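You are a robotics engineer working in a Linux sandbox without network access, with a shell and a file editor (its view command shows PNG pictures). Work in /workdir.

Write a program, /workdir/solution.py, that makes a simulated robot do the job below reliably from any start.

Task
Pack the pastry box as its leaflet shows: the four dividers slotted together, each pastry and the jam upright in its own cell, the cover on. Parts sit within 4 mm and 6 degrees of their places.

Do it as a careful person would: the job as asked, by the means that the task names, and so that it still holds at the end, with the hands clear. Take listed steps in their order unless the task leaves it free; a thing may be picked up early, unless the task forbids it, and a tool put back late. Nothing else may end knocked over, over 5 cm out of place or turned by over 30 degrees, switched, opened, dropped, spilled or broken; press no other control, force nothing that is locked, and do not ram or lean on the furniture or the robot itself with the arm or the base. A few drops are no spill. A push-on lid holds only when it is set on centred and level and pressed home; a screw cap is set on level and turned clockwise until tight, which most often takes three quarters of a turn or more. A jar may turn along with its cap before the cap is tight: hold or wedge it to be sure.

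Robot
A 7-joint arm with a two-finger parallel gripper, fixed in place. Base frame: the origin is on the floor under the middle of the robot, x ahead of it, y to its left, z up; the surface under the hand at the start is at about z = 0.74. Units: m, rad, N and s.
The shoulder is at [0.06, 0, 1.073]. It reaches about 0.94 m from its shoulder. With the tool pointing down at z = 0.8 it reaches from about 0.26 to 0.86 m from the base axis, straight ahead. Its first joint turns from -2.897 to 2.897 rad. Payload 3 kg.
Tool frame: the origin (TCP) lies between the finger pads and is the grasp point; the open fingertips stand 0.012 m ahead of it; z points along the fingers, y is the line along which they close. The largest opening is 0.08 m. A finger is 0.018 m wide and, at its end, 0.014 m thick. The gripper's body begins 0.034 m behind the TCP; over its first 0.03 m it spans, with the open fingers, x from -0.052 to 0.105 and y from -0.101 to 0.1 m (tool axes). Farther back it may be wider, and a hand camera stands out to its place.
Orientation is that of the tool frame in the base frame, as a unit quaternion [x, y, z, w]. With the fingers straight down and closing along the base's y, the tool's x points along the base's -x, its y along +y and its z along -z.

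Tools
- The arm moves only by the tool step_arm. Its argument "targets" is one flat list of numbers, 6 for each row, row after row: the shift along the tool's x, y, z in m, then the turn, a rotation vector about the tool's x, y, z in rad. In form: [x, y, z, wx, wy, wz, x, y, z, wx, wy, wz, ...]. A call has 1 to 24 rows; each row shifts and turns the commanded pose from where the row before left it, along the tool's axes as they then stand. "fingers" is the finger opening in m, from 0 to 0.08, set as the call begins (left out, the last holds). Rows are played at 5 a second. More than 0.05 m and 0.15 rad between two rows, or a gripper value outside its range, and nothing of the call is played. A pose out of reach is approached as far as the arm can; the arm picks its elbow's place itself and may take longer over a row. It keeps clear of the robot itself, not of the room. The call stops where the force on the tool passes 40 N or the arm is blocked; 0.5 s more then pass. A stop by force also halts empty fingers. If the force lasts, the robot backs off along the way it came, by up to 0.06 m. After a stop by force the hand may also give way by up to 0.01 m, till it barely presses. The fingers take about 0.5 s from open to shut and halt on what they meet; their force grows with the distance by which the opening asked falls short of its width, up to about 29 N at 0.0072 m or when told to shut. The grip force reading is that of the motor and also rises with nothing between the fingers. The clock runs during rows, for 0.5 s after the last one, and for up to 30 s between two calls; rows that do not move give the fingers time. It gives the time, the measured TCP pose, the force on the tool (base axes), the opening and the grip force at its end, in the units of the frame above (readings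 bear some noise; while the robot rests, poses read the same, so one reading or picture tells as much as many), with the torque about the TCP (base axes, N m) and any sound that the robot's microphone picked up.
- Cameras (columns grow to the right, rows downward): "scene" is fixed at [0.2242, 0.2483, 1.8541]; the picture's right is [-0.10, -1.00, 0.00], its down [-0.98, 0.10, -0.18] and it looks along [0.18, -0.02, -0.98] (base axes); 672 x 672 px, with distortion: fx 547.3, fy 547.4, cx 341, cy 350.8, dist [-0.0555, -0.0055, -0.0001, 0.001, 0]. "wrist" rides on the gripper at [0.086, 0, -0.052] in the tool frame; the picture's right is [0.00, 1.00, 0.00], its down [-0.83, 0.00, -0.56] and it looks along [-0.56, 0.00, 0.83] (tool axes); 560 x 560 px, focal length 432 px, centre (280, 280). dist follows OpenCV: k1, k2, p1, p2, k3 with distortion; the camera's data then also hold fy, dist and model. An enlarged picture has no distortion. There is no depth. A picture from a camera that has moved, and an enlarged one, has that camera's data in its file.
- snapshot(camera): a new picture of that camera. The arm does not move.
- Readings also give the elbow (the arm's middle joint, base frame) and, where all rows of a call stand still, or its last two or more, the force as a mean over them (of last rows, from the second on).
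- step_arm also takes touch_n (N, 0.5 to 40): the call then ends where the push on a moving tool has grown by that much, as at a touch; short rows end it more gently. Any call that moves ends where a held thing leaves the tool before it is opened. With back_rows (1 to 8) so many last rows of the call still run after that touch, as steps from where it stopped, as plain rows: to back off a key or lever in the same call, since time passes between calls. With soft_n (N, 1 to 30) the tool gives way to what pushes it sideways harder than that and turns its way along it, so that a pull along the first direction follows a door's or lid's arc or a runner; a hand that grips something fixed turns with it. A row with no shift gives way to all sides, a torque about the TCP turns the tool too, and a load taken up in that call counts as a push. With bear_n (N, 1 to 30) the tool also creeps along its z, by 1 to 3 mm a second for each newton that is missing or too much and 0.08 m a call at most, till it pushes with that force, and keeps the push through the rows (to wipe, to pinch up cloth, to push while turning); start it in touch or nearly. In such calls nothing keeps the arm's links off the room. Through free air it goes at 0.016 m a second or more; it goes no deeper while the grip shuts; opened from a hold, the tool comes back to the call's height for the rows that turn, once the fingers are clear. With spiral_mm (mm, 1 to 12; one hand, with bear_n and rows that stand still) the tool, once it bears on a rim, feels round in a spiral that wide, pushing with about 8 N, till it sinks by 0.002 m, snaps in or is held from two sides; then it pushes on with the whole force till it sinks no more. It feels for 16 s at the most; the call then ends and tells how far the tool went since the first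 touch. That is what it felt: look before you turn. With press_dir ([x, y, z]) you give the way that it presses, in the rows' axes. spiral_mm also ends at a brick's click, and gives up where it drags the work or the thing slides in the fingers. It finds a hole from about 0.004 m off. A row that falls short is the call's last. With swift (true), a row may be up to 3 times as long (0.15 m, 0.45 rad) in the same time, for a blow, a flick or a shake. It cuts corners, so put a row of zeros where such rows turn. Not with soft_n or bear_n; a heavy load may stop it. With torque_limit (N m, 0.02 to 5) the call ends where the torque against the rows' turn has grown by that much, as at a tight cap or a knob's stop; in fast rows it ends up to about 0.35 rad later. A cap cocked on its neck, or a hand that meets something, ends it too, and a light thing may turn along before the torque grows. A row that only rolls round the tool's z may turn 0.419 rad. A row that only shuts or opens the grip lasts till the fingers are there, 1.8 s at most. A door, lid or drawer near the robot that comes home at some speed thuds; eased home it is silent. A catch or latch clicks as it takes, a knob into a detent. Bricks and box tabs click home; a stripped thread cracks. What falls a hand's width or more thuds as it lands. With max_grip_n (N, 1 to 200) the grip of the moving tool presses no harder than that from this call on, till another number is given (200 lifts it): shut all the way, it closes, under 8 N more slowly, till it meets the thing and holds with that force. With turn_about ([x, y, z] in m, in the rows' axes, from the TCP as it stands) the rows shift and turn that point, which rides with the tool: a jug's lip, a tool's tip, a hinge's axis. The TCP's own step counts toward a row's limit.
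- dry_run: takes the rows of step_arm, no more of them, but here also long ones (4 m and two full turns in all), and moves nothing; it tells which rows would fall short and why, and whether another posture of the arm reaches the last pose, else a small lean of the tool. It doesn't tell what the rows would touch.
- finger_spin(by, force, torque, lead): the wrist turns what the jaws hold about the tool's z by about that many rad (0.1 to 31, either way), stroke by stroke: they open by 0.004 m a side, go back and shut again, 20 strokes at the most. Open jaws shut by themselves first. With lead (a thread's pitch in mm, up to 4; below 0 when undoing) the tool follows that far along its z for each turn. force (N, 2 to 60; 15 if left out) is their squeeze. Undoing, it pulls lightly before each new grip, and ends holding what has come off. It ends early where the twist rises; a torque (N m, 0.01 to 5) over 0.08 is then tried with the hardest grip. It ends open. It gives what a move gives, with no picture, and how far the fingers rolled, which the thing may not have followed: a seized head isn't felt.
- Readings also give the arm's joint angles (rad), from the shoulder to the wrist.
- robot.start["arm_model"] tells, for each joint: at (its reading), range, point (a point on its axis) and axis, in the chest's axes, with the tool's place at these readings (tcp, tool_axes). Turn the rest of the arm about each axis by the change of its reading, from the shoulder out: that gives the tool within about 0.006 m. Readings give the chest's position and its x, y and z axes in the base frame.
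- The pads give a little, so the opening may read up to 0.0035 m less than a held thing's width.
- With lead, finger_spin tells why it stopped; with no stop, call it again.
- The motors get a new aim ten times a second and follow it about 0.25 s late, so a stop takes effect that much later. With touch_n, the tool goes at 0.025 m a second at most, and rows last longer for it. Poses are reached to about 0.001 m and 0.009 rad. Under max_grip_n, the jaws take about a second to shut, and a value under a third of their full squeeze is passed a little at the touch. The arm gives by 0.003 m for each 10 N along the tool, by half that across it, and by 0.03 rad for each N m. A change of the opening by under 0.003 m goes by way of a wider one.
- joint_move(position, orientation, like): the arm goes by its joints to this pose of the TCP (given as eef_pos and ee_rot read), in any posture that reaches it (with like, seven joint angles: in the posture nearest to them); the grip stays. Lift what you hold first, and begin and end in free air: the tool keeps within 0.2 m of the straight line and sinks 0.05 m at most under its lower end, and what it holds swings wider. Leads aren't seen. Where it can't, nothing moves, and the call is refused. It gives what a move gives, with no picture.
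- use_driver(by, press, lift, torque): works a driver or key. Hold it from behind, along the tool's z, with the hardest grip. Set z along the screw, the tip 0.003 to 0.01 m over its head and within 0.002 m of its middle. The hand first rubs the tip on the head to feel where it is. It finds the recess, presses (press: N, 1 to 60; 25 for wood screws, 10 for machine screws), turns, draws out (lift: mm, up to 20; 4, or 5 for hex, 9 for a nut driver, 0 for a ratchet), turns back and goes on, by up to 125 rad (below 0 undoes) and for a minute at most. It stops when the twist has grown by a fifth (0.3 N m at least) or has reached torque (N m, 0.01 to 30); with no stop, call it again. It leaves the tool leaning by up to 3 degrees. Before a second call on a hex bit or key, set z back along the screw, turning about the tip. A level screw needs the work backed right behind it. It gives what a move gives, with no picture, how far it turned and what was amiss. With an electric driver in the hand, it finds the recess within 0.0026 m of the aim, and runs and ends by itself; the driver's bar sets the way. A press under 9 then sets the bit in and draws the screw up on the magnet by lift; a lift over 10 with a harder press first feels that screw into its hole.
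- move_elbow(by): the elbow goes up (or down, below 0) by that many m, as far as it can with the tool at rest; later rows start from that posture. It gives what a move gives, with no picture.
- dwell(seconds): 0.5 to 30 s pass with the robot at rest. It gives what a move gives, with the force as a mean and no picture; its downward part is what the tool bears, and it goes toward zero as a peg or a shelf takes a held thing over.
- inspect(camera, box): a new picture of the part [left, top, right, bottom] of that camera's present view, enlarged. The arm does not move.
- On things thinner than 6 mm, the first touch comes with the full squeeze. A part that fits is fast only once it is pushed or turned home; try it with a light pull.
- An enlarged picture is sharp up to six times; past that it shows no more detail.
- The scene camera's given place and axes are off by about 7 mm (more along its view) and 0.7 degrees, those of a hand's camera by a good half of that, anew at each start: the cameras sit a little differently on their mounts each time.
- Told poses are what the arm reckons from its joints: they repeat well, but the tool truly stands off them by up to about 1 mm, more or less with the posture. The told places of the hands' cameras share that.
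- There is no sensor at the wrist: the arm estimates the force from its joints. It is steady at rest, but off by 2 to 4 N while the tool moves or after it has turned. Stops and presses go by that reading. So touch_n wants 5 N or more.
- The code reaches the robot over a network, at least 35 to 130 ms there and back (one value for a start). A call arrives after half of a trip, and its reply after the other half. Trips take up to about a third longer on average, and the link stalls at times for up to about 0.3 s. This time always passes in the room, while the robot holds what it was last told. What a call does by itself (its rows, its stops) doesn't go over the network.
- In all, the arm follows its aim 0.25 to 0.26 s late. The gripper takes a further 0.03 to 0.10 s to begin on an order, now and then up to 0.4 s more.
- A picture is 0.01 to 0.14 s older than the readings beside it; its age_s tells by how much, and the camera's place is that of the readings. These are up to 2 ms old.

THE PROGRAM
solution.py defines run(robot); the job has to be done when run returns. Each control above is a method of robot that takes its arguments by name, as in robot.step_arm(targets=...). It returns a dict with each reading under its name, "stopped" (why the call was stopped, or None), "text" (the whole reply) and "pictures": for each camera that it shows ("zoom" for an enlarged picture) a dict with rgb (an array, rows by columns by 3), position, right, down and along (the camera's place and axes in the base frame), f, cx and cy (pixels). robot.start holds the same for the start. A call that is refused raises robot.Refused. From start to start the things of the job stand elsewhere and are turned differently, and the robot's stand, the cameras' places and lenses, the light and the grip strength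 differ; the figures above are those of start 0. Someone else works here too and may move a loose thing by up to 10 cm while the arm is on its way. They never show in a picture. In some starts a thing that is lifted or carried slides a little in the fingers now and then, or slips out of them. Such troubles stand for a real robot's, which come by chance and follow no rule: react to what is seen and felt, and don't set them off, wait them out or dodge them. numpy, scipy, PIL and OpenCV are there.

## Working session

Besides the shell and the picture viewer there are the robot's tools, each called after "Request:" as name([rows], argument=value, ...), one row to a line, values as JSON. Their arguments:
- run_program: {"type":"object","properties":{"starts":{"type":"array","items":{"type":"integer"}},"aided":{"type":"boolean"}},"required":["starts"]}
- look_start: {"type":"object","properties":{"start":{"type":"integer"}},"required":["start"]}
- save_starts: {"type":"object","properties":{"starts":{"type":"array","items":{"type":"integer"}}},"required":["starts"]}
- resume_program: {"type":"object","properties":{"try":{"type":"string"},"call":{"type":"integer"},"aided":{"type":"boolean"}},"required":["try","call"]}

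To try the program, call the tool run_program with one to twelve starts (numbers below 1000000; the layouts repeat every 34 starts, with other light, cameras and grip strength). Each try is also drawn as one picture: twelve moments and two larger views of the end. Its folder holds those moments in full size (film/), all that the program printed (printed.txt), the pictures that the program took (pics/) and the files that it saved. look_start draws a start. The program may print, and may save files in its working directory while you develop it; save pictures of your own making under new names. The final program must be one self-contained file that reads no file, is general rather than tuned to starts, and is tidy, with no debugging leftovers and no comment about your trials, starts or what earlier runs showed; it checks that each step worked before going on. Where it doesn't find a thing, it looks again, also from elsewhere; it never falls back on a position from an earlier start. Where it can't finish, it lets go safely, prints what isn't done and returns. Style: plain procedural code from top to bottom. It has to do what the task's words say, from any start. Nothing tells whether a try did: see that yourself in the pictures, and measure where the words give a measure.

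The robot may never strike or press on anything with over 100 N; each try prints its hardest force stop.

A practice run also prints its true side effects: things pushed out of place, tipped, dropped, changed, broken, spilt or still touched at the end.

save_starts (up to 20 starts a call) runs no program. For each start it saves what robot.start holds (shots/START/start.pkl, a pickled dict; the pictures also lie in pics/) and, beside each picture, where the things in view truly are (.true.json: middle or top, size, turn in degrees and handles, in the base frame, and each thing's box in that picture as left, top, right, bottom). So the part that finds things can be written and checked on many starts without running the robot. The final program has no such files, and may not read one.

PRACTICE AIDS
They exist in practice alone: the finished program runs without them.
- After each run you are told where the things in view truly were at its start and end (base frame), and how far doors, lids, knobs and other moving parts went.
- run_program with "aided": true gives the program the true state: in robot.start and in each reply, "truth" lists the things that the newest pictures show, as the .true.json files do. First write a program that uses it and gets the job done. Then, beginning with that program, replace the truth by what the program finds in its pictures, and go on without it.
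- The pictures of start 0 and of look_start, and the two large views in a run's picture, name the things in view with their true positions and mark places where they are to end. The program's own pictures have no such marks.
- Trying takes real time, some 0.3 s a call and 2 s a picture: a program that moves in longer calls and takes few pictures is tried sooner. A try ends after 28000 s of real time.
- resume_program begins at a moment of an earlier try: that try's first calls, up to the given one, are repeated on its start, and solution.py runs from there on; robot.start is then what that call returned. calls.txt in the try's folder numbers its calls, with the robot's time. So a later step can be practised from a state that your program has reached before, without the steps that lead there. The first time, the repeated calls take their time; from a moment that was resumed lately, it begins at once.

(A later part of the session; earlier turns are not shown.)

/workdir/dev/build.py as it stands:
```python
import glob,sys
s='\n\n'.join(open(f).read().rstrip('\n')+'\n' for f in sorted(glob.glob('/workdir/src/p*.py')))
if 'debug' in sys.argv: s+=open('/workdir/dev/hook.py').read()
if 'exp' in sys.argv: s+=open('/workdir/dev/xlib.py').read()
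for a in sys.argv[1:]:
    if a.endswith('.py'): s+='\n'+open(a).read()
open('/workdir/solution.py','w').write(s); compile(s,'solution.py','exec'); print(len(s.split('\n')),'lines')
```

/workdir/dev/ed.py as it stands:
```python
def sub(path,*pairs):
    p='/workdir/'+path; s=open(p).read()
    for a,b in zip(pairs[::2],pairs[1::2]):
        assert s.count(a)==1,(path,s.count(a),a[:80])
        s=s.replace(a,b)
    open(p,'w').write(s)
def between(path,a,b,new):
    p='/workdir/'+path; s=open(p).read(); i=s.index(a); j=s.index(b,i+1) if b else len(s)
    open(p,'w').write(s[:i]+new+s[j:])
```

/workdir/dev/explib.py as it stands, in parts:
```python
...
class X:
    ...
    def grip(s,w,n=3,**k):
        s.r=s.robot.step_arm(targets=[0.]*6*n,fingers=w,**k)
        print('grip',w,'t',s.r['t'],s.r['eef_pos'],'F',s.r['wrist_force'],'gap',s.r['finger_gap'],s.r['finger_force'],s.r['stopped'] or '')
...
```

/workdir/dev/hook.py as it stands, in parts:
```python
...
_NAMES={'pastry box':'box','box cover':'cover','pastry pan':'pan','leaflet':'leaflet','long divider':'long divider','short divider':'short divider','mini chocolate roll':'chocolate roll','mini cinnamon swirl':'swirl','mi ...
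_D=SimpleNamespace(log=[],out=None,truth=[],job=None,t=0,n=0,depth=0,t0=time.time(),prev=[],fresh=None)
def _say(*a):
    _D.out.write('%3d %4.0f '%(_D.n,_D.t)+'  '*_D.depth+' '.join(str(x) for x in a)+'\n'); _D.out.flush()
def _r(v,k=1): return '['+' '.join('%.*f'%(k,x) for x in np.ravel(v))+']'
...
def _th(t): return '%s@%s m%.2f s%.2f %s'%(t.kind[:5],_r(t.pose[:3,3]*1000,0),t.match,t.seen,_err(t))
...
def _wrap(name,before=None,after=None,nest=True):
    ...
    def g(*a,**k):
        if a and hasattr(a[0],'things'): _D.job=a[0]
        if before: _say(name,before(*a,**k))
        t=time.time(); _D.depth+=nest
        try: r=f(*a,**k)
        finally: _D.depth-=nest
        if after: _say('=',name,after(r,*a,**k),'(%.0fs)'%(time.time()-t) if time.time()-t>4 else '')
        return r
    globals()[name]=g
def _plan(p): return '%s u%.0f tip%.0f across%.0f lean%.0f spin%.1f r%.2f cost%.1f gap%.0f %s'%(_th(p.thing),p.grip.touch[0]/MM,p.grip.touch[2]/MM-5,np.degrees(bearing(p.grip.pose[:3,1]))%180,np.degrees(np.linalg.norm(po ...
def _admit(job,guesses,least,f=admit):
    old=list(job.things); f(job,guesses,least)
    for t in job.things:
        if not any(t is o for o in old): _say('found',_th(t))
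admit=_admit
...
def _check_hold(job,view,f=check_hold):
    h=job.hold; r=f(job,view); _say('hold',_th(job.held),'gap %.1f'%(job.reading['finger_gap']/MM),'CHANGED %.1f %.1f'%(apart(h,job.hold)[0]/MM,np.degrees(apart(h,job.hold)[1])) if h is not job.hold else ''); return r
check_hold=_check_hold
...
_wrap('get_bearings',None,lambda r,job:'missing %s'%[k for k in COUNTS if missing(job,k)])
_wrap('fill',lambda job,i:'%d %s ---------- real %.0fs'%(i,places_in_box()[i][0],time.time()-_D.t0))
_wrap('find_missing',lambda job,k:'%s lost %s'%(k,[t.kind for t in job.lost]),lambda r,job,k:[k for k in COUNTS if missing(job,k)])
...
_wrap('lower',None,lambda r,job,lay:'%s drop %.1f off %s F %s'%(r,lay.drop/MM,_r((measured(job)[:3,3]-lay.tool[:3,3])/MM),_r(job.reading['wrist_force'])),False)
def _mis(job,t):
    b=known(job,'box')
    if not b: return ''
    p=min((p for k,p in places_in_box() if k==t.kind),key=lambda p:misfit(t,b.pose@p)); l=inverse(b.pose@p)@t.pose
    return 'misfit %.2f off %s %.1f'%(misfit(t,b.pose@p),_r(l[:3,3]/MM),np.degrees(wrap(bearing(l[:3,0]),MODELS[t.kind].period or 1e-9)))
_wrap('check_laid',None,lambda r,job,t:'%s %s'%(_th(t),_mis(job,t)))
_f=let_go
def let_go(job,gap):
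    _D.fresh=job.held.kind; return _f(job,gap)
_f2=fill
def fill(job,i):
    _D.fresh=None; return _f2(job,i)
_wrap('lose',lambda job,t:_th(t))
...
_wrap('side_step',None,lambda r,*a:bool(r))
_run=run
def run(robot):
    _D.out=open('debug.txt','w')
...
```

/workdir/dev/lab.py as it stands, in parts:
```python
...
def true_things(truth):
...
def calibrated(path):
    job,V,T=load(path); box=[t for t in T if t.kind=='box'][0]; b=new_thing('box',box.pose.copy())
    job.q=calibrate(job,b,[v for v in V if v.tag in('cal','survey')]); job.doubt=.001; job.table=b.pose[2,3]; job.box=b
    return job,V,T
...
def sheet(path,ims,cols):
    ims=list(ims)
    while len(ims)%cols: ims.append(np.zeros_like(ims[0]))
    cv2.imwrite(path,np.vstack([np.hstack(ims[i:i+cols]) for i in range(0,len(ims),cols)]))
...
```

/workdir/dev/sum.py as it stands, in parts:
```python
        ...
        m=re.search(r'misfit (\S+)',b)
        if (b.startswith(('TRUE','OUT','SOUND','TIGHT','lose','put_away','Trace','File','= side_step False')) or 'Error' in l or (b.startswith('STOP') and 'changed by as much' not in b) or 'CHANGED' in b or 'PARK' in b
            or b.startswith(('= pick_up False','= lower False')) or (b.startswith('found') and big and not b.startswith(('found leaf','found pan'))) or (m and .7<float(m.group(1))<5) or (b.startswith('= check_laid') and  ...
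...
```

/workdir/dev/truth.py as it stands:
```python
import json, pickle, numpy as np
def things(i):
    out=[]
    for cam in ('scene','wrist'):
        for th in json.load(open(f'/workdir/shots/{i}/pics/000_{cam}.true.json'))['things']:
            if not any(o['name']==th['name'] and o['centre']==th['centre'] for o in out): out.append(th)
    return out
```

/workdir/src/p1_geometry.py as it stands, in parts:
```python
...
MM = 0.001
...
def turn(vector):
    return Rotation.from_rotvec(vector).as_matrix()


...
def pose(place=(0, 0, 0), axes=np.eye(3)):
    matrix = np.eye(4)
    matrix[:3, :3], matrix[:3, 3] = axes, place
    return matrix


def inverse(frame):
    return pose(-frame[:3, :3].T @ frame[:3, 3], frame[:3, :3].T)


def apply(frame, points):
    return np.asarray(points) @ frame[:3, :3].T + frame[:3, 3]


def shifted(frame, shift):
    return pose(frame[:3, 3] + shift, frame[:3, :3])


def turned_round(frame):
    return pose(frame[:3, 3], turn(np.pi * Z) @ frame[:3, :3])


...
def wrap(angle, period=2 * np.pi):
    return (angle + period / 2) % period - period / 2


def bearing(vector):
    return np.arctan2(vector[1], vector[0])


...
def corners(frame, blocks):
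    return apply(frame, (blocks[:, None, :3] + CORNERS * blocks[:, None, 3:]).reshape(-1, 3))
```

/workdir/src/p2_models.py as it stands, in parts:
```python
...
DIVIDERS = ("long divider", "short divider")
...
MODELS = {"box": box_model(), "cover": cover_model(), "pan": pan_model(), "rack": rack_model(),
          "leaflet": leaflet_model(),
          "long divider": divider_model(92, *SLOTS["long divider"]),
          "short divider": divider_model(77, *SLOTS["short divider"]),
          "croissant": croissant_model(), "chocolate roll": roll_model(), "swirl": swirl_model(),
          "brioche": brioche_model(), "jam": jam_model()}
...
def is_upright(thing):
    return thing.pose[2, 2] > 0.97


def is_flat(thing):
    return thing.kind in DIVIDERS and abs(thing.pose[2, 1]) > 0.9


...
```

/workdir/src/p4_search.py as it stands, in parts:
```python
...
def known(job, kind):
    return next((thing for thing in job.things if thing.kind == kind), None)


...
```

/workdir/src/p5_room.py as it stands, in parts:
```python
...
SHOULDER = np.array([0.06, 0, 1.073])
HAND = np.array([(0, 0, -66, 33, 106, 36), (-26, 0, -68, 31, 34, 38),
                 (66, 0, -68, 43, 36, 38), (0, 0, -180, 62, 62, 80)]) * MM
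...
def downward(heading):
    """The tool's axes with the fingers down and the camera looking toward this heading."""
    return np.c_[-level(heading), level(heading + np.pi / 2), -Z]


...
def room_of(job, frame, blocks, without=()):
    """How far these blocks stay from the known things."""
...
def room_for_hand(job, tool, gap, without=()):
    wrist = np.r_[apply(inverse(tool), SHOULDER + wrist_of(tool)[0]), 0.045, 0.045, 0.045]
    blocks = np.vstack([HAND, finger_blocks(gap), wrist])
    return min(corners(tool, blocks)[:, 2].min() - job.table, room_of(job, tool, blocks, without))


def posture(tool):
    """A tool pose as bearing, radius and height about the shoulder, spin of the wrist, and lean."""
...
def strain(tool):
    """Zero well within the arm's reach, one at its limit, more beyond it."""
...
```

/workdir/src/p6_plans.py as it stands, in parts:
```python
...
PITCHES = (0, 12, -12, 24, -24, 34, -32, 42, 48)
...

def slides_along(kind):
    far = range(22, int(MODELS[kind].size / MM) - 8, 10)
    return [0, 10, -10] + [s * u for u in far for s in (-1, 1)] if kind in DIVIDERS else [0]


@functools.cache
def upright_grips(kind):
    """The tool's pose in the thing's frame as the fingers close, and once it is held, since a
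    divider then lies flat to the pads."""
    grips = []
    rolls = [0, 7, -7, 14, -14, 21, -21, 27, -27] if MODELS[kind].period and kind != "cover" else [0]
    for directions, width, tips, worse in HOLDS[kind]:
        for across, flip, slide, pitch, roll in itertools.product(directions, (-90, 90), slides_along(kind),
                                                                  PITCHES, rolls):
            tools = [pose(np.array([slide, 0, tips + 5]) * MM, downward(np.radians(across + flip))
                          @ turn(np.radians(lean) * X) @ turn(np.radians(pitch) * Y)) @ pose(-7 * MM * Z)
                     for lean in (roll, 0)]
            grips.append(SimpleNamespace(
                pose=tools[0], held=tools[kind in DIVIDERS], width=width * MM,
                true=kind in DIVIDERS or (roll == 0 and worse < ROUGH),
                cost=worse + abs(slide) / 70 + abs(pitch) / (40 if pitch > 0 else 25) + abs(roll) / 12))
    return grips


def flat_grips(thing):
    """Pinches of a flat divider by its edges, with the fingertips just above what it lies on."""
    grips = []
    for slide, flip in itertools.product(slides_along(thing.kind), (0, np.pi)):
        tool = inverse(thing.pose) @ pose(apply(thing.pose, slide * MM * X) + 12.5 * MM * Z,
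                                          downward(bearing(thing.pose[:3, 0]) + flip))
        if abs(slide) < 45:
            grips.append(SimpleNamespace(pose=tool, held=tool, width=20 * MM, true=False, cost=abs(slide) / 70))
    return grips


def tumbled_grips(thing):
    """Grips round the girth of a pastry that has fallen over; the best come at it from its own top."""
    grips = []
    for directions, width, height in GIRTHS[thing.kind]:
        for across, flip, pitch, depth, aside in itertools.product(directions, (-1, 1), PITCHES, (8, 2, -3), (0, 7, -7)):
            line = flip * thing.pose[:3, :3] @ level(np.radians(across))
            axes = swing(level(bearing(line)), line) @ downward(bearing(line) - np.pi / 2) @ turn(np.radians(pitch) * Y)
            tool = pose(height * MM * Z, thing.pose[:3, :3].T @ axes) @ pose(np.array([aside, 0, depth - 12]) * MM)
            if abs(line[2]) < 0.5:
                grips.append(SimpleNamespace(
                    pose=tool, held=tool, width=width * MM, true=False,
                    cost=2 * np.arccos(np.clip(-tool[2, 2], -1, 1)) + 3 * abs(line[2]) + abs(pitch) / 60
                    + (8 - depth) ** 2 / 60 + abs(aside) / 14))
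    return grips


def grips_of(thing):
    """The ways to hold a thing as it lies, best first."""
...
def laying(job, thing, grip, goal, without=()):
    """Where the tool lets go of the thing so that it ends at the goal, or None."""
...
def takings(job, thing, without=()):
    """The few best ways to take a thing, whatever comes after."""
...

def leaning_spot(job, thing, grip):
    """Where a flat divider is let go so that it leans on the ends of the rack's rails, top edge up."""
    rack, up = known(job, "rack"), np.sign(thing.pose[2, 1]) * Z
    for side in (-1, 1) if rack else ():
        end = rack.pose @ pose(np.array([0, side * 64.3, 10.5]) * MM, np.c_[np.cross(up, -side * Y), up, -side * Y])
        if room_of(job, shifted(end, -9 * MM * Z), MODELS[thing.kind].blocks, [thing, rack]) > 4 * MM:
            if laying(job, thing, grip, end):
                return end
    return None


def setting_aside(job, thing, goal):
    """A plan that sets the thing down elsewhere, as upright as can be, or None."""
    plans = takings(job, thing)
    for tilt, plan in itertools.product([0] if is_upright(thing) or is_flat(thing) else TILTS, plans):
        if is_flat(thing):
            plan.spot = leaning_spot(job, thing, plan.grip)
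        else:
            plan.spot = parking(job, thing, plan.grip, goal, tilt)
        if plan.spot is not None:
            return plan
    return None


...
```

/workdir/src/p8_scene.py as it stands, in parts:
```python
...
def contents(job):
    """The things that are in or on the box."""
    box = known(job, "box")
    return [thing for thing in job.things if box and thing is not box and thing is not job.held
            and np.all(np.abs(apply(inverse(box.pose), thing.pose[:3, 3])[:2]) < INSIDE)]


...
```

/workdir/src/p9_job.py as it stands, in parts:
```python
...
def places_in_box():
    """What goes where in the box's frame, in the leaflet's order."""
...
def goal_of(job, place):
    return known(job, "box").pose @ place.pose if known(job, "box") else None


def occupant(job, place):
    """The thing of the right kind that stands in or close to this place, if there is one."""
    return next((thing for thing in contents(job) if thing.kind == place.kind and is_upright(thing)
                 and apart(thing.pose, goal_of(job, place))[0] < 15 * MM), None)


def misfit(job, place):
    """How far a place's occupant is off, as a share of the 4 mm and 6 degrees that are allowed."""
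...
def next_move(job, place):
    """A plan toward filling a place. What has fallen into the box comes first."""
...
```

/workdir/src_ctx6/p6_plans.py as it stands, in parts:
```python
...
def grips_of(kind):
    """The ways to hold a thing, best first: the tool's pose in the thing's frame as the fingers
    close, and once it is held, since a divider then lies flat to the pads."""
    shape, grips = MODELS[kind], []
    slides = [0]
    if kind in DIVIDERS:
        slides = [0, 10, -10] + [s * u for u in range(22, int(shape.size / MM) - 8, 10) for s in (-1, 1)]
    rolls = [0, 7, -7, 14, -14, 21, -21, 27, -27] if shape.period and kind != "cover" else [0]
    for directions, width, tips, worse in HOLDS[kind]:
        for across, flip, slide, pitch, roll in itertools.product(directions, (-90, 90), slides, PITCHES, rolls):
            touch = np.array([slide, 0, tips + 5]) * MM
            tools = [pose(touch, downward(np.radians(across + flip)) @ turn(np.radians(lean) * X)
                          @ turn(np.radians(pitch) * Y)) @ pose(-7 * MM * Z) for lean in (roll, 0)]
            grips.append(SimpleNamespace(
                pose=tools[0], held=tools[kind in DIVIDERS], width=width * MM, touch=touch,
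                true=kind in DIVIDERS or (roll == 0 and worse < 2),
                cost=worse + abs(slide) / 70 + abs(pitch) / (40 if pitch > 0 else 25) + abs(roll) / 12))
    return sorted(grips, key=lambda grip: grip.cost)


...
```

```bash
cd /workdir && cat > /tmp/e5.py <<'EOF'
exec(open('/workdir/dev/ed.py').read())
between('dev/hook.py','def _plan(p)','def _admit','''def _plan(p):
    g=p.grip.pose; tip=apply(g,7*MM*Z); st=posture(p.thing.pose@g)
    return '%s u%.0f tip%.0f across%.0f lean%.0f spin%.1f r%.2f cost%.1f gap%.0f %s%s'%(_th(p.thing),tip[0]/MM,tip[2]/MM-5,np.degrees(bearing(g[:3,1]))%180,np.degrees(np.linalg.norm(st[4:])),st[3],st[1],p.cost,p.take.gap/MM,'' if is_upright(p.thing) else 'TUMBLED%.0f '%np.degrees(np.arccos(p.thing.pose[2,2])),'' if p.spot is None else 'PARK'+_r(p.spot[:2,3],3)+' t%.0f'%np.degrees(np.arccos(min(1,p.spot[2,2]))))
''')
sub('dev/hook.py',"lambda job,i:'%d %s ---------- real %.0fs'%(i,places_in_box()[i][0],time.time()-_D.t0)","lambda job,p:'%d %s ---------- real %.0fs'%([q is p for q in job.places].index(True),p.kind,time.time()-_D.t0)",
"_say('found',_th(t))","_say('found',_th(t),'' if is_upright(t) or t.kind=='leaflet' else 'TUMBLED%.0f'%np.degrees(np.arccos(t.pose[2,2])))",
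"h=job.hold; r=f(job,view); _say('hold',","h=job.hold; _D.slid=None; r=f(job,view); _say('hold','SLID' if _D.slid else '',")
between('dev/hook.py','def _mis(job,t)',"_wrap('check_laid'",'''def _mis(job,t):
    for p in job.places:
        if occupant(job,p) is t:
            l=inverse(goal_of(job,p))@t.pose
            return 'misfit %.2f off %s %.1f'%(misfit(job,p),_r(l[:3,3]/MM),np.degrees(wrap(bearing(l[:3,0]),MODELS[t.kind].period or 1e-9)))
    return 'aside'
def has_slid(job,view,f=has_slid):
    _D.slid=f(job,view); return _D.slid
_wrap('stand_up',None,lambda r,job,s:'%s gap %.1f %s'%(bool(job.held),job.reading['finger_gap']/MM,_th(job.held) if job.held else ''))
_wrap('set_down_here',lambda job:'')
_wrap('look_over_box',None,lambda r,job:' '.join('%.2f'%misfit(job,p) for p in job.places[:-1]))
''')
sub('dev/hook.py',"    finally:\n","""    finally:
        try: _say('TRUTH',_verdict(_D.truth))
        except Exception as e: _say('TRUTH ?',e)
""","_run=run\n",'''def _verdict(T):
    B=[u for u in T if u['name']=='pastry box']
    if not B: B=[u for u in _D.prev if u['name']=='pastry box'][-1:]
    b=pose(np.r_[B[0]['centre'][:2],.74],turn(np.radians(B[0]['yaw'])*Z)); out=[]
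    for p in places_in_box():
        g=b@p.pose; C=[u for u in (_D.last if p.kind!='cover' else T) if _NAMES.get(u['name'])==p.kind]
        g=(_D.lastbox if p.kind!='cover' else b)@p.pose
        if not C: out.append('%s?'%p.kind[:3]); continue
        u=min(C,key=lambda u:np.linalg.norm(u['centre'][:2]-g[:2,3])); per=MODELS[p.kind].period
        d=np.linalg.norm(u['centre'][:2]-g[:2,3])/MM; a=abs(np.degrees(wrap(np.radians(u['yaw'])-bearing(g[:3,0]),per))) if per else 0; tl=min(u['tilt'],180-u['tilt']) if p.kind in DIVIDERS else u['tilt']
        if d>2.6 or a>3.5 or tl>3: out.append('%s %.1fmm %.0fdeg t%d'%(p.kind[:3],d,a,tl))
    return out
def look_over_box(job,f=look_over_box):
    f(job); _D.last=_D.truth; B=[u for u in _D.truth if u['name']=='pastry box']
    if B: _D.lastbox=pose(np.r_[B[0]['centre'][:2],.74],turn(np.radians(B[0]['yaw'])*Z))
_run=run
''')
sub('dev/sum.py',"'= side_step False')","'= side_step False','= stand_up','set_down','TRUTH')"," or 'PARK' in b"," or 'PARK' in b or 'TUMBLED' in b or 'SLID' in b")
EOF
python /tmp/e5.py; cat > dev/t7.py <<'EOF'
exec(open('dev/lab.py').read()); exec(open('dev/truth.py').read())
def desc(p):
    g=p.grip; st=posture(p.thing.pose@g.pose); tip=apply(g.pose,7*MM*Z)
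    return '%s%s r%.2f c%.1f u%d tip%d ac%d lean%d gap%d'%('' if p.spot is None else 'PARK ',p.thing.kind[:5],np.hypot(p.thing.pose[0,3]-.06,p.thing.pose[1,3]),p.cost,round(tip[0]/MM),round(tip[2]/MM-5),round(np.degrees(bearing(g.pose[:3,1])))%180,np.degrees(np.linalg.norm(st[4:])),p.take.gap/MM)
for i in map(int,sys.argv[1:]):
    T=true_things([t for t in things(i) if not(t['name']=='leaflet' and t['centre'][0]<0.3 and t['centre'][1]>.9)])
    job=SimpleNamespace(things=T,table=.74,held=None,places=places_in_box()); box=known(job,'box'); job.side=bearing(box.pose[:3,3]-SHOULDER); out=[]; t0=time.time()
    for place in job.places:
        for k in range(4):
            if not [t for t in T if t.kind==place.kind and t not in contents(job)]: break
            p=next_move(job,place)
            if p is None:
                t=[t for t in T if t.kind==place.kind and t not in contents(job)][0]; out.append('NONE '+t.kind); t.pose=goal_of(job,place); break
            if p.spot is not None or p.cost>3.2: out.append(desc(p))
            if p.spot is None or is_flat(p.thing): p.thing.pose=goal_of(job,place); break
            p.thing.pose=p.spot
    print(i,'%.0fs'%(time.time()-t0),' | '.join(out),flush=True)
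EOF
(python dev/t7.py $(seq 0 2 33) > /tmp/a.txt 2>&1 &  python dev/t7.py $(seq 1 2 33) > /tmp/b.txt 2>&1; wait); sort -n /tmp/a.txt /tmp/b.txt | cut -c1-220
```

```text
0 5s 
1 5s 
2 4s 
3 5s 
4 9s PARK crois r0.59 c2.5 u0 tip16 ac90 lean13 gap53
5 6s 
6 5s 
7 11s PARK crois r0.75 c2.9 u0 tip14 ac120 lean0 gap57 | PARK choco r0.41 c1.5 u0 tip20 ac0 lean13 gap63 | PARK crois r0.50 c2.4 u0 tip7 ac45 lean0 gap60
8 6s PARK crois r0.83 c1.4 u0 tip16 ac90 lean34 gap53
9 8s 
10 5s 
11 11s short r0.87 c4.0 u42 tip-1 ac90 lean34 gap14 | PARK crois r0.48 c2.5 u0 tip16 ac90 lean21 gap48 | PARK crois r0.71 c3.3 u0 tip16 ac90 lean21 gap53
12 10s 
13 6s PARK swirl r0.87 c1.5 u0 tip21 ac60 lean41 gap57 | PARK crois r0.84 c2.4 u0 tip16 ac90 lean18 gap53
14 6s PARK choco r0.48 c1.2 u0 tip20 ac0 lean14 gap63
15 4s PARK crois r0.78 c3.4 u0 tip7 ac45 lean0 gap60
16 7s PARK crois r0.82 c1.5 u0 tip16 ac90 lean13 gap53
17 7s short r0.85 c4.0 u0 tip-1 ac90 lean21 gap14 | PARK crois r0.88 c4.6 u0 tip14 ac70 lean34 gap55
18 8s PARK crois r0.45 c1.5 u0 tip16 ac90 lean13 gap53
19 10s PARK choco r0.83 c1.4 u0 tip17 ac90 lean23 gap54
20 5s 
21 10s 
22 10s 
23 5s NONE long divider | PARK choco r0.86 c1.3 u0 tip17 ac90 lean41 gap54
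24 5s 
25 6s 
26 6s crois r0.82 c3.2 u0 tip16 ac90 lean12 gap53 | PARK crois r0.54 c0.0 u0 tip16 ac90 lean0 gap53
27 8s PARK choco r0.43 c2.1 u0 tip20 ac0 lean13 gap63 | PARK crois r0.85 c1.0 u0 tip16 ac90 lean34 gap53
28 9s 
29 4s 
30 7s 
31 4s 
32 6s PARK choco r0.86 c1.4 u0 tip17 ac90 lean34 gap54 | PARK crois r0.83 c1.9 u0 tip16 ac90 lean24 gap53
33 5s 
```

```bash
cd /workdir && cat > dev/t28.py <<'EOF'
exec(open('dev/lab.py').read()); exec(open('dev/truth.py').read())
for flip in (0,1):
    T=true_things([t for t in things(23) if not(t['name']=='leaflet' and t['centre'][0]<0.3 and t['centre'][1]>.9)])
    job=SimpleNamespace(things=T,table=.74,held=None,places=places_in_box()); box=known(job,'box'); job.side=bearing(box.pose[:3,3]-SHOULDER)
    d=[t for t in T if is_flat(t)][0]; d.pose[2,3]=.7415; rack=known(job,'rack')
    if flip: d.pose=turned_round(d.pose)
    print([(t.kind[:5],np.round(apply(inverse(rack.pose),t.pose[:3,3])*1000)) for t in T if t.kind in DIVIDERS+('cover','box','leaflet')], 'top toward',np.round(rack.pose[:3,:3].T@d.pose[:3,2],2))
    for g in grips_of(d): print(np.round(g.pose[0,3]*1000),round(strain(d.pose@g.pose),2),round(room_for_hand(job,d.pose@g.pose,.025,[d])*1000,1),end=' | ')
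    P=takings(job,d); print(len(P))
    up=np.sign(d.pose[2,1])*Z
    for p in P:
        for side in(-1,1):
            end = rack.pose @ pose(np.array([0, side * 64.3, 10.5]) * MM, np.c_[np.cross(up, -side * Y), up, -side * Y]); tool=end@p.grip.held
            print(side,round(room_of(job, shifted(end, -9 * MM * Z), MODELS[d.kind].blocks, [d, rack])*1000,1),round(strain(tool),2),round(room_for_hand(job,tool,.028,[d])*1000,1),end=' | ')
        print()
EOF
python dev/t28.py
```

```text
[('box', array([ 226., -176.,    0.])), ('long ', array([-49., -77.,   2.])), ('short', array([ 0., 15., 12.])), ('long ', array([-49., -15.,  12.])), ('short', array([ 0., 45., 12.])), ('cover', array([ -34., -234.,    0.]))] top toward [ 0.09 -1.    0.  ]
0.0 0.86 -5.2 | 0.0 0 -5.2 | 10.0 0.79 -5.2 | 10.0 0 -5.2 | -10.0 0.93 -6.0 | -10.0 0 -6.0 | -22.0 1.02 -5.2 | -22.0 0 -5.2 | 22.0 0.7 -5.2 | 22.0 0 -5.2 | -32.0 1.08 -5.2 | -32.0 0 -5.2 | 32.0 0.63 -5.2 | 32.0 0 -5.2 | -42.0 1.15 -5.2 | -42.0 0 -5.2 | 42.0 0.56 -5.2 | 42.0 0 -5.2 | 0
[('box', array([ 226., -176.,    0.])), ('long ', array([-49., -77.,   2.])), ('short', array([ 0., 15., 12.])), ('long ', array([-49., -15.,  12.])), ('short', array([ 0., 45., 12.])), ('cover', array([ -34., -234.,    0.]))] top toward [-0.09  1.    0.  ]
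0.0 0 -5.2 | 0.0 0.86 -5.2 | 10.0 0 -6.0 | 10.0 0.93 -6.0 | -10.0 0 -5.2 | -10.0 0.79 -5.2 | -22.0 0 -5.2 | -22.0 0.7 -5.2 | 22.0 0 -5.2 | 22.0 1.02 -5.2 | -32.0 0 -5.2 | -32.0 0.63 -5.2 | 32.0 0 -5.2 | 32.0 1.08 -5.2 | -42.0 0 -5.2 | -42.0 0.56 -5.2 | 42.0 0 -5.2 | 42.0 1.15 -5.2 | 0
```

```bash
cd /workdir && grep -h "^down \|^pinch" runs/016*/printed.txt | cut -c1-150; cat > dev/t29.py <<'EOF'
exec(open('dev/lab.py').read()); exec(open('dev/truth.py').read())
T=true_things([t for t in things(23) if not(t['name']=='leaflet' and t['centre'][0]<0.3 and t['centre'][1]>.9)])
d=[t for t in T if is_flat(t)][0]; c=[t for t in T if t.kind=='cover'][0]; r=[t for t in T if t.kind=='rack'][0]
F=pose(d.pose[:3,3],turn(bearing(d.pose[:3,0])*Z))
print(np.round(apply(inverse(F),corners(c.pose,MODELS['cover'].blocks[:1]))[::2]*1000)); print(np.round(apply(inverse(F),corners(r.pose,MODELS['rack'].blocks[:1]))[::2]*1000))
job,V,T=calibrated('runs/009_start23/log.pkl')
sheet('view/a.png',[v.rgb[:,:,::-1] for v in V if v.tag=='rack'][:1]+[v.rgb[:,:,::-1] for v in V if v.tag=='cover'][:1],2)
EOF
python dev/t29.py
```

```text
down tip [78.6 18.2  3. ] div [48.8 15.5  2. ] yaw -40.0 tilt 93 gap 29.5 [1.1, -0.4, 1.0] stopped in row 5: the force on the tool 
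pinch tip [78.6 18.2  3. ] div [48.8 15.5  2. ] yaw -40.0 tilt 91 gap 19.8 [0.9, -0.3, 0.1] 
down tip [79.3 18.2  1.7] div [48.8 15.5  2. ] yaw -40.0 tilt 93 gap 29.9 [0.6, -0.1, 0.4] stopped in row 4: the force on the tool 
pinch tip [79.4 18.   1.7] div [48.1 19.   1. ] yaw -39.0 tilt 90 gap 0.0 [0.5, 0.3, -0.8] 
down tip [78.6 17.5  3.4] div [48.8 15.5  2. ] yaw -40.0 tilt 93 gap 30.4 [0.2, -0.2, 0.3] stopped in row 4: the force on the tool 
pinch tip [78.6 17.6  3.5] div [48.8 15.5  2. ] yaw -40.0 tilt 91 gap 20.0 [0.4, -0.5, -0.6] 
down tip [79.1 18.1  2.9] div [48.8 15.5  2. ] yaw -40.0 tilt 93 gap 29.6 [0.5, -1.6, -0.9] stopped in row 4: the force on the tool 
pinch tip [79.  18.1  2.9] div [48.1 14.8  3. ] yaw -40.0 tilt 88 gap 19.9 [0.2, -1.2, -1.2] 
[[-106. -233.   -2.]
 [ -91.  -64.   -2.]
 [  93. -250.   -2.]
 [ 108.  -81.   -2.]]
[[-18.  17.  -2.]
 [ -7. 141.  -2.]
 [118.   5.  -2.]
 [129. 129.  -2.]]
```

View /workdir/view/a.png

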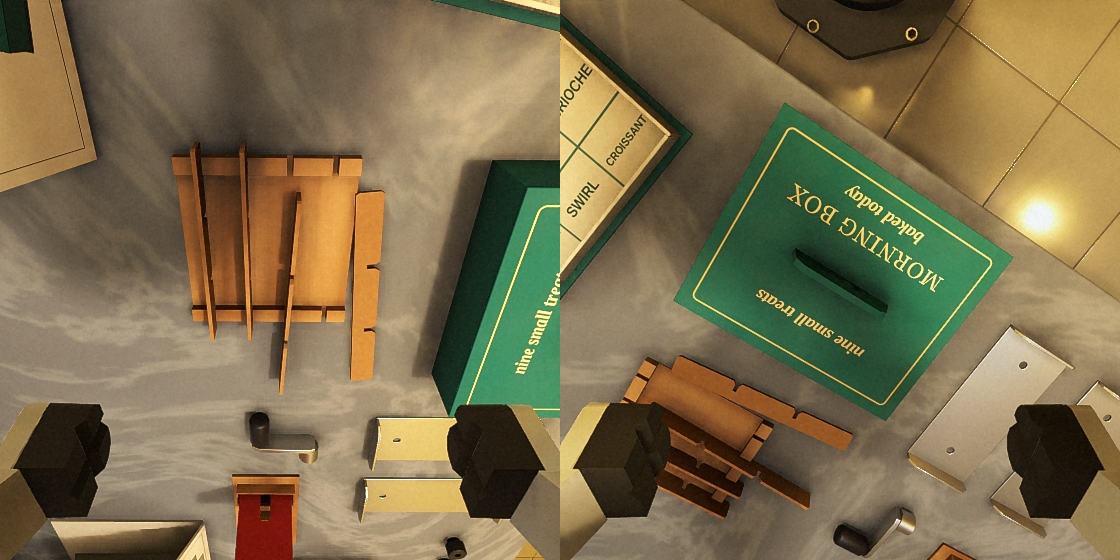

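```bash
cd /workdir && for d in 017_start23 017_start57 017_start91; do head -3 runs/$d/printed.txt | cut -c1-200; done; sed -n 1,14p dev/x2.py; python -c "
exec(open('dev/truth.py').read())
print([(t['centre'],t['tilt'],t['yaw'],t.get('foot_top_z')) for t in things(23) if 'long' in t['name']])"
```

```text
gap 0.03 4:4.6/-2.8 3:3.4/-1.4 2:2.6/-1.7 1:1.7/-1.4 0:0.8/-1.2 -1:-0.4/-1.2 -2:-1.1/-0.3
gap 0.06 4:4.0/-2.2 3:3.1/-2.6 2:2.1/-2.2 1:1.3/-1.6 0:0.4/-2.2 -1:-0.5/-2.8 -2:-1.2/-1.4
gap 0.004 4:4.4/-1.3 3:3.3/-0.1 2:2.5/-0.6 1:1.4/0.1 0:0.8/-1.4 -1:-0.4/-0.1 -2:-1.4/1.5
gap 0.03 4:3.9/0.1 3:2.9/0.8 2:1.8/1.3 1:1.1/2.4 0:1.0/4.5 -1:1.0/6.7 -2:1.0/8.4
gap 0.06 4:4.3/1.3 3:3.4/1.7 2:2.4/1.8 1:1.6/0.8 0:1.1/2.1 -1:1.1/5.0 -2:0.7/7.1
gap 0.004 4:3.9/1.4 3:3.1/1.4 2:2.0/1.6 1:0.9/1.1 0:0.8/3.3 -1:0.8/5.6 -2:0.8/7.6
gap 0.03 4:4.3/4.6 3:2.9/4.4 2:2.0/3.6 1:1.1/4.2 0:0.1/4.4 -1:0.0/6.7 -2:0.0/8.9
gap 0.06 4:4.5/3.7 3:3.3/4.0 2:2.1/4.8 1:1.1/4.5 0:0.3/4.2 -1:0.1/7.0 -2:0.1/9.2
gap 0.004 4:3.8/3.1 3:2.7/3.4 2:1.8/3.1 1:0.9/3.2 0:0.0/4.0 -1:0.0/6.3 -2:0.0/8.4
def run(robot):
    job=xjob(robot); v=job.number//34
    spot=np.array([.47,.53,0]) if job.number%34==23 else None
    tool=pose(np.r_[spot[:2],.752+.005],downward(bearing(spot)+1.5))
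    travel(job,shifted(tool,.08*Z))
    for gap in (.03,.06,.004):
        set_fingers(job,gap); move(job,[tool]); job.tool=tool; out=[]
        for k in range(1,8):
            job.reading=robot.step_arm(targets=[0,0,.001,0,0,0]+[0.]*24); out.append('%d:%.1f/%.1f'%(5-k,(job.reading['eef_pos'][2]-.752)*1000,job.reading['wrist_force'][2]))
        print('gap',gap,' '.join(out)); job.tool=shifted(tool,-.007*Z); move(job,[shifted(tool,.01*Z)])
    move(job,[shifted(tool,.08*Z)])
    tests={0:('croissant',[.449,.146],[(30,5),(40,5),(50,5),(60,5),(75,5),(90,4),(-45,5),(-60,5)]),1:('croissant',[.449,.146],[(20,15),(30,15),(30,10),(40,10),(50,10),(60,10),(-40,8),(40,14)]),
           2:('chocolate',[.617,-.021],[(20,16),(30,16),(30,8),(45,8),(60,8),(70,16),(45,16),(60,16)])}[v%3]
    name,p,tests=tests; c=np.r_[p,.755]
[([0.271, 0.623, 0.742], 93, -40.0, [0.74, 0.745]), ([0.315, 0.667, 0.752], 0, -48.0, [0.741, 0.762])]
```

```bash
cd /workdir && cat > /tmp/e6.py <<'EOF'
exec(open('/workdir/dev/ed.py').read())
sub('src/p5_room.py','(0, 0, -66, 33, 106, 36)','(0, 0, -67, 33, 106, 35)')
between('src/p6_plans.py','def flat_grips','def tumbled_grips','''def flat_grips(thing):
    """Pinches of a flat divider by its edges, with the fingertips just above what it lies on."""
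    grips = []
    for slide, flip, roll in itertools.product(range(-42, 43, 14), (0, np.pi), (0, 3, -3)):
        tools = [inverse(thing.pose) @ pose(apply(thing.pose, slide * MM * X) + (0.5 + 0.4 * abs(lean)) * MM * Z,
                                            downward(bearing(thing.pose[:3, 0]) + flip) @ turn(np.radians(lean) * X))
                 @ pose(-12 * MM * Z) for lean in (roll, 0)]
        grips.append(SimpleNamespace(pose=tools[0], held=tools[1], width=20 * MM, true=False,
                                     cost=abs(slide) / 70 + abs(roll) / 3))
    return grips


''')
between('src/p6_plans.py','def slides_along','@functools.cache','')
sub('src/p6_plans.py','''    grips = []
    rolls = [0, 7''','''    grips, slides = [], [0]
    if kind in DIVIDERS:
        slides = [0, 10, -10] + [s * u for u in range(22, int(MODELS[kind].size / MM) - 8, 10) for s in (-1, 1)]
    rolls = [0, 7''','''itertools.product(directions, (-90, 90), slides_along(kind),
                                                                  PITCHES, rolls):''','itertools.product(directions, (-90, 90), slides, PITCHES, rolls):')
between('src/p6_plans.py','def leaning_spot','def setting_aside','''def leaning_spot(job, thing, grip):
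    """Where a flat divider is let go so that it leans on the ends of the rack's rails, top edge up."""
    rack, up = known(job, "rack"), np.sign(thing.pose[2, 1]) * Z
    for side in (-1, 1) if rack else ():
        end = rack.pose @ pose(np.array([0, side * 64.3, 10.5]) * MM, np.c_[np.cross(up, -side * Y), up, -side * Y])
        tool = pose(end[:3, 3] + 8 * MM * Z, (end @ grip.held)[:3, :3])
        if (room_of(job, shifted(end, -9 * MM * Z), MODELS[thing.kind].blocks, [thing, rack]) > 4 * MM
                and room_for_hand(job, tool, 36 * MM, [thing]) > 0 and laying(job, thing, grip, end)):
            return end
    return None


''')
EOF
python /tmp/e6.py; python dev/t28.py | cut -c1-420; python dev/t7.py 23
```

```text
[('box', array([ 226., -176.,    0.])), ('long ', array([-49., -77.,   2.])), ('short', array([ 0., 15., 12.])), ('long ', array([-49., -15.,  12.])), ('short', array([ 0., 45., 12.])), ('cover', array([ -34., -234.,    0.]))] top toward [ 0.09 -1.    0.  ]
0.0 0.86 -4.1 | 0.0 0 -4.1 | -14.0 0.96 -6.0 | -14.0 0 -6.0 | 14.0 0.76 -3.2 | 14.0 0 -3.2 | -28.0 1.06 -3.2 | -28.0 0 -3.2 | 28.0 0.66 -3.2 | 28.0 0 -3.2 | -42.0 1.15 -3.2 | -42.0 0 -3.2 | 42.0 0.56 -3.2 | 42.0 0 -3.2 | 0.0 0.83 -4.1 | -0.0 0.9 -7.6 | -0.0 0 -7.6 | 0.0 0 -4.1 | -14.0 0.93 -6.2 | -14.0 1.0 -7.6 | -14.0 0 -7.6 | -14.0 0 -6.2 | 14.0 0.73 -0.2 | 14.0 0.79 -7.6 | 14.0 0 -7.6 | 14.0 0 -0.2 | -28.0 1.03 1.
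-1 32.7 0.71 5.8 | 1 8.0 0.59 -7.0 | 
-1 32.7 0.61 5.0 | 1 8.0 0.75 -7.0 | 
[('box', array([ 226., -176.,    0.])), ('long ', array([-49., -77.,   2.])), ('short', array([ 0., 15., 12.])), ('long ', array([-49., -15.,  12.])), ('short', array([ 0., 45., 12.])), ('cover', array([ -34., -234.,    0.]))] top toward [-0.09  1.    0.  ]
0.0 0 -4.1 | 0.0 0.86 -4.1 | -14.0 0 -3.2 | -14.0 0.76 -3.2 | 14.0 0 -6.0 | 14.0 0.96 -6.0 | -28.0 0 -3.2 | -28.0 0.66 -3.2 | 28.0 0 -3.2 | 28.0 1.06 -3.2 | -42.0 0 -3.2 | -42.0 0.56 -3.2 | 42.0 0 -3.2 | 42.0 1.15 -3.2 | 0.0 0 -7.6 | -0.0 0 -4.1 | -0.0 0.83 -4.1 | 0.0 0.9 -7.6 | -14.0 0 -7.6 | -14.0 0 -0.2 | -14.0 0.73 -0.2 | -14.0 0.79 -7.6 | 14.0 0 -7.6 | 14.0 0 -6.2 | 14.0 0.93 -6.2 | 14.0 1.0 -7.6 | -28.0 0 -7.6 
-1 32.7 0 5.8 | 1 8.0 0.43 -7.0 | 
-1 32.7 0 5.0 | 1 8.0 0.34 -7.0 | 
23 6s PARK long  r0.66 c2.3 u-42 tip-5 ac90 lean3 gap31 | PARK choco r0.86 c1.3 u0 tip17 ac90 lean41 gap54
```

```bash
cd /workdir
python dev/build.py debug
```

```text
2001 lines
```

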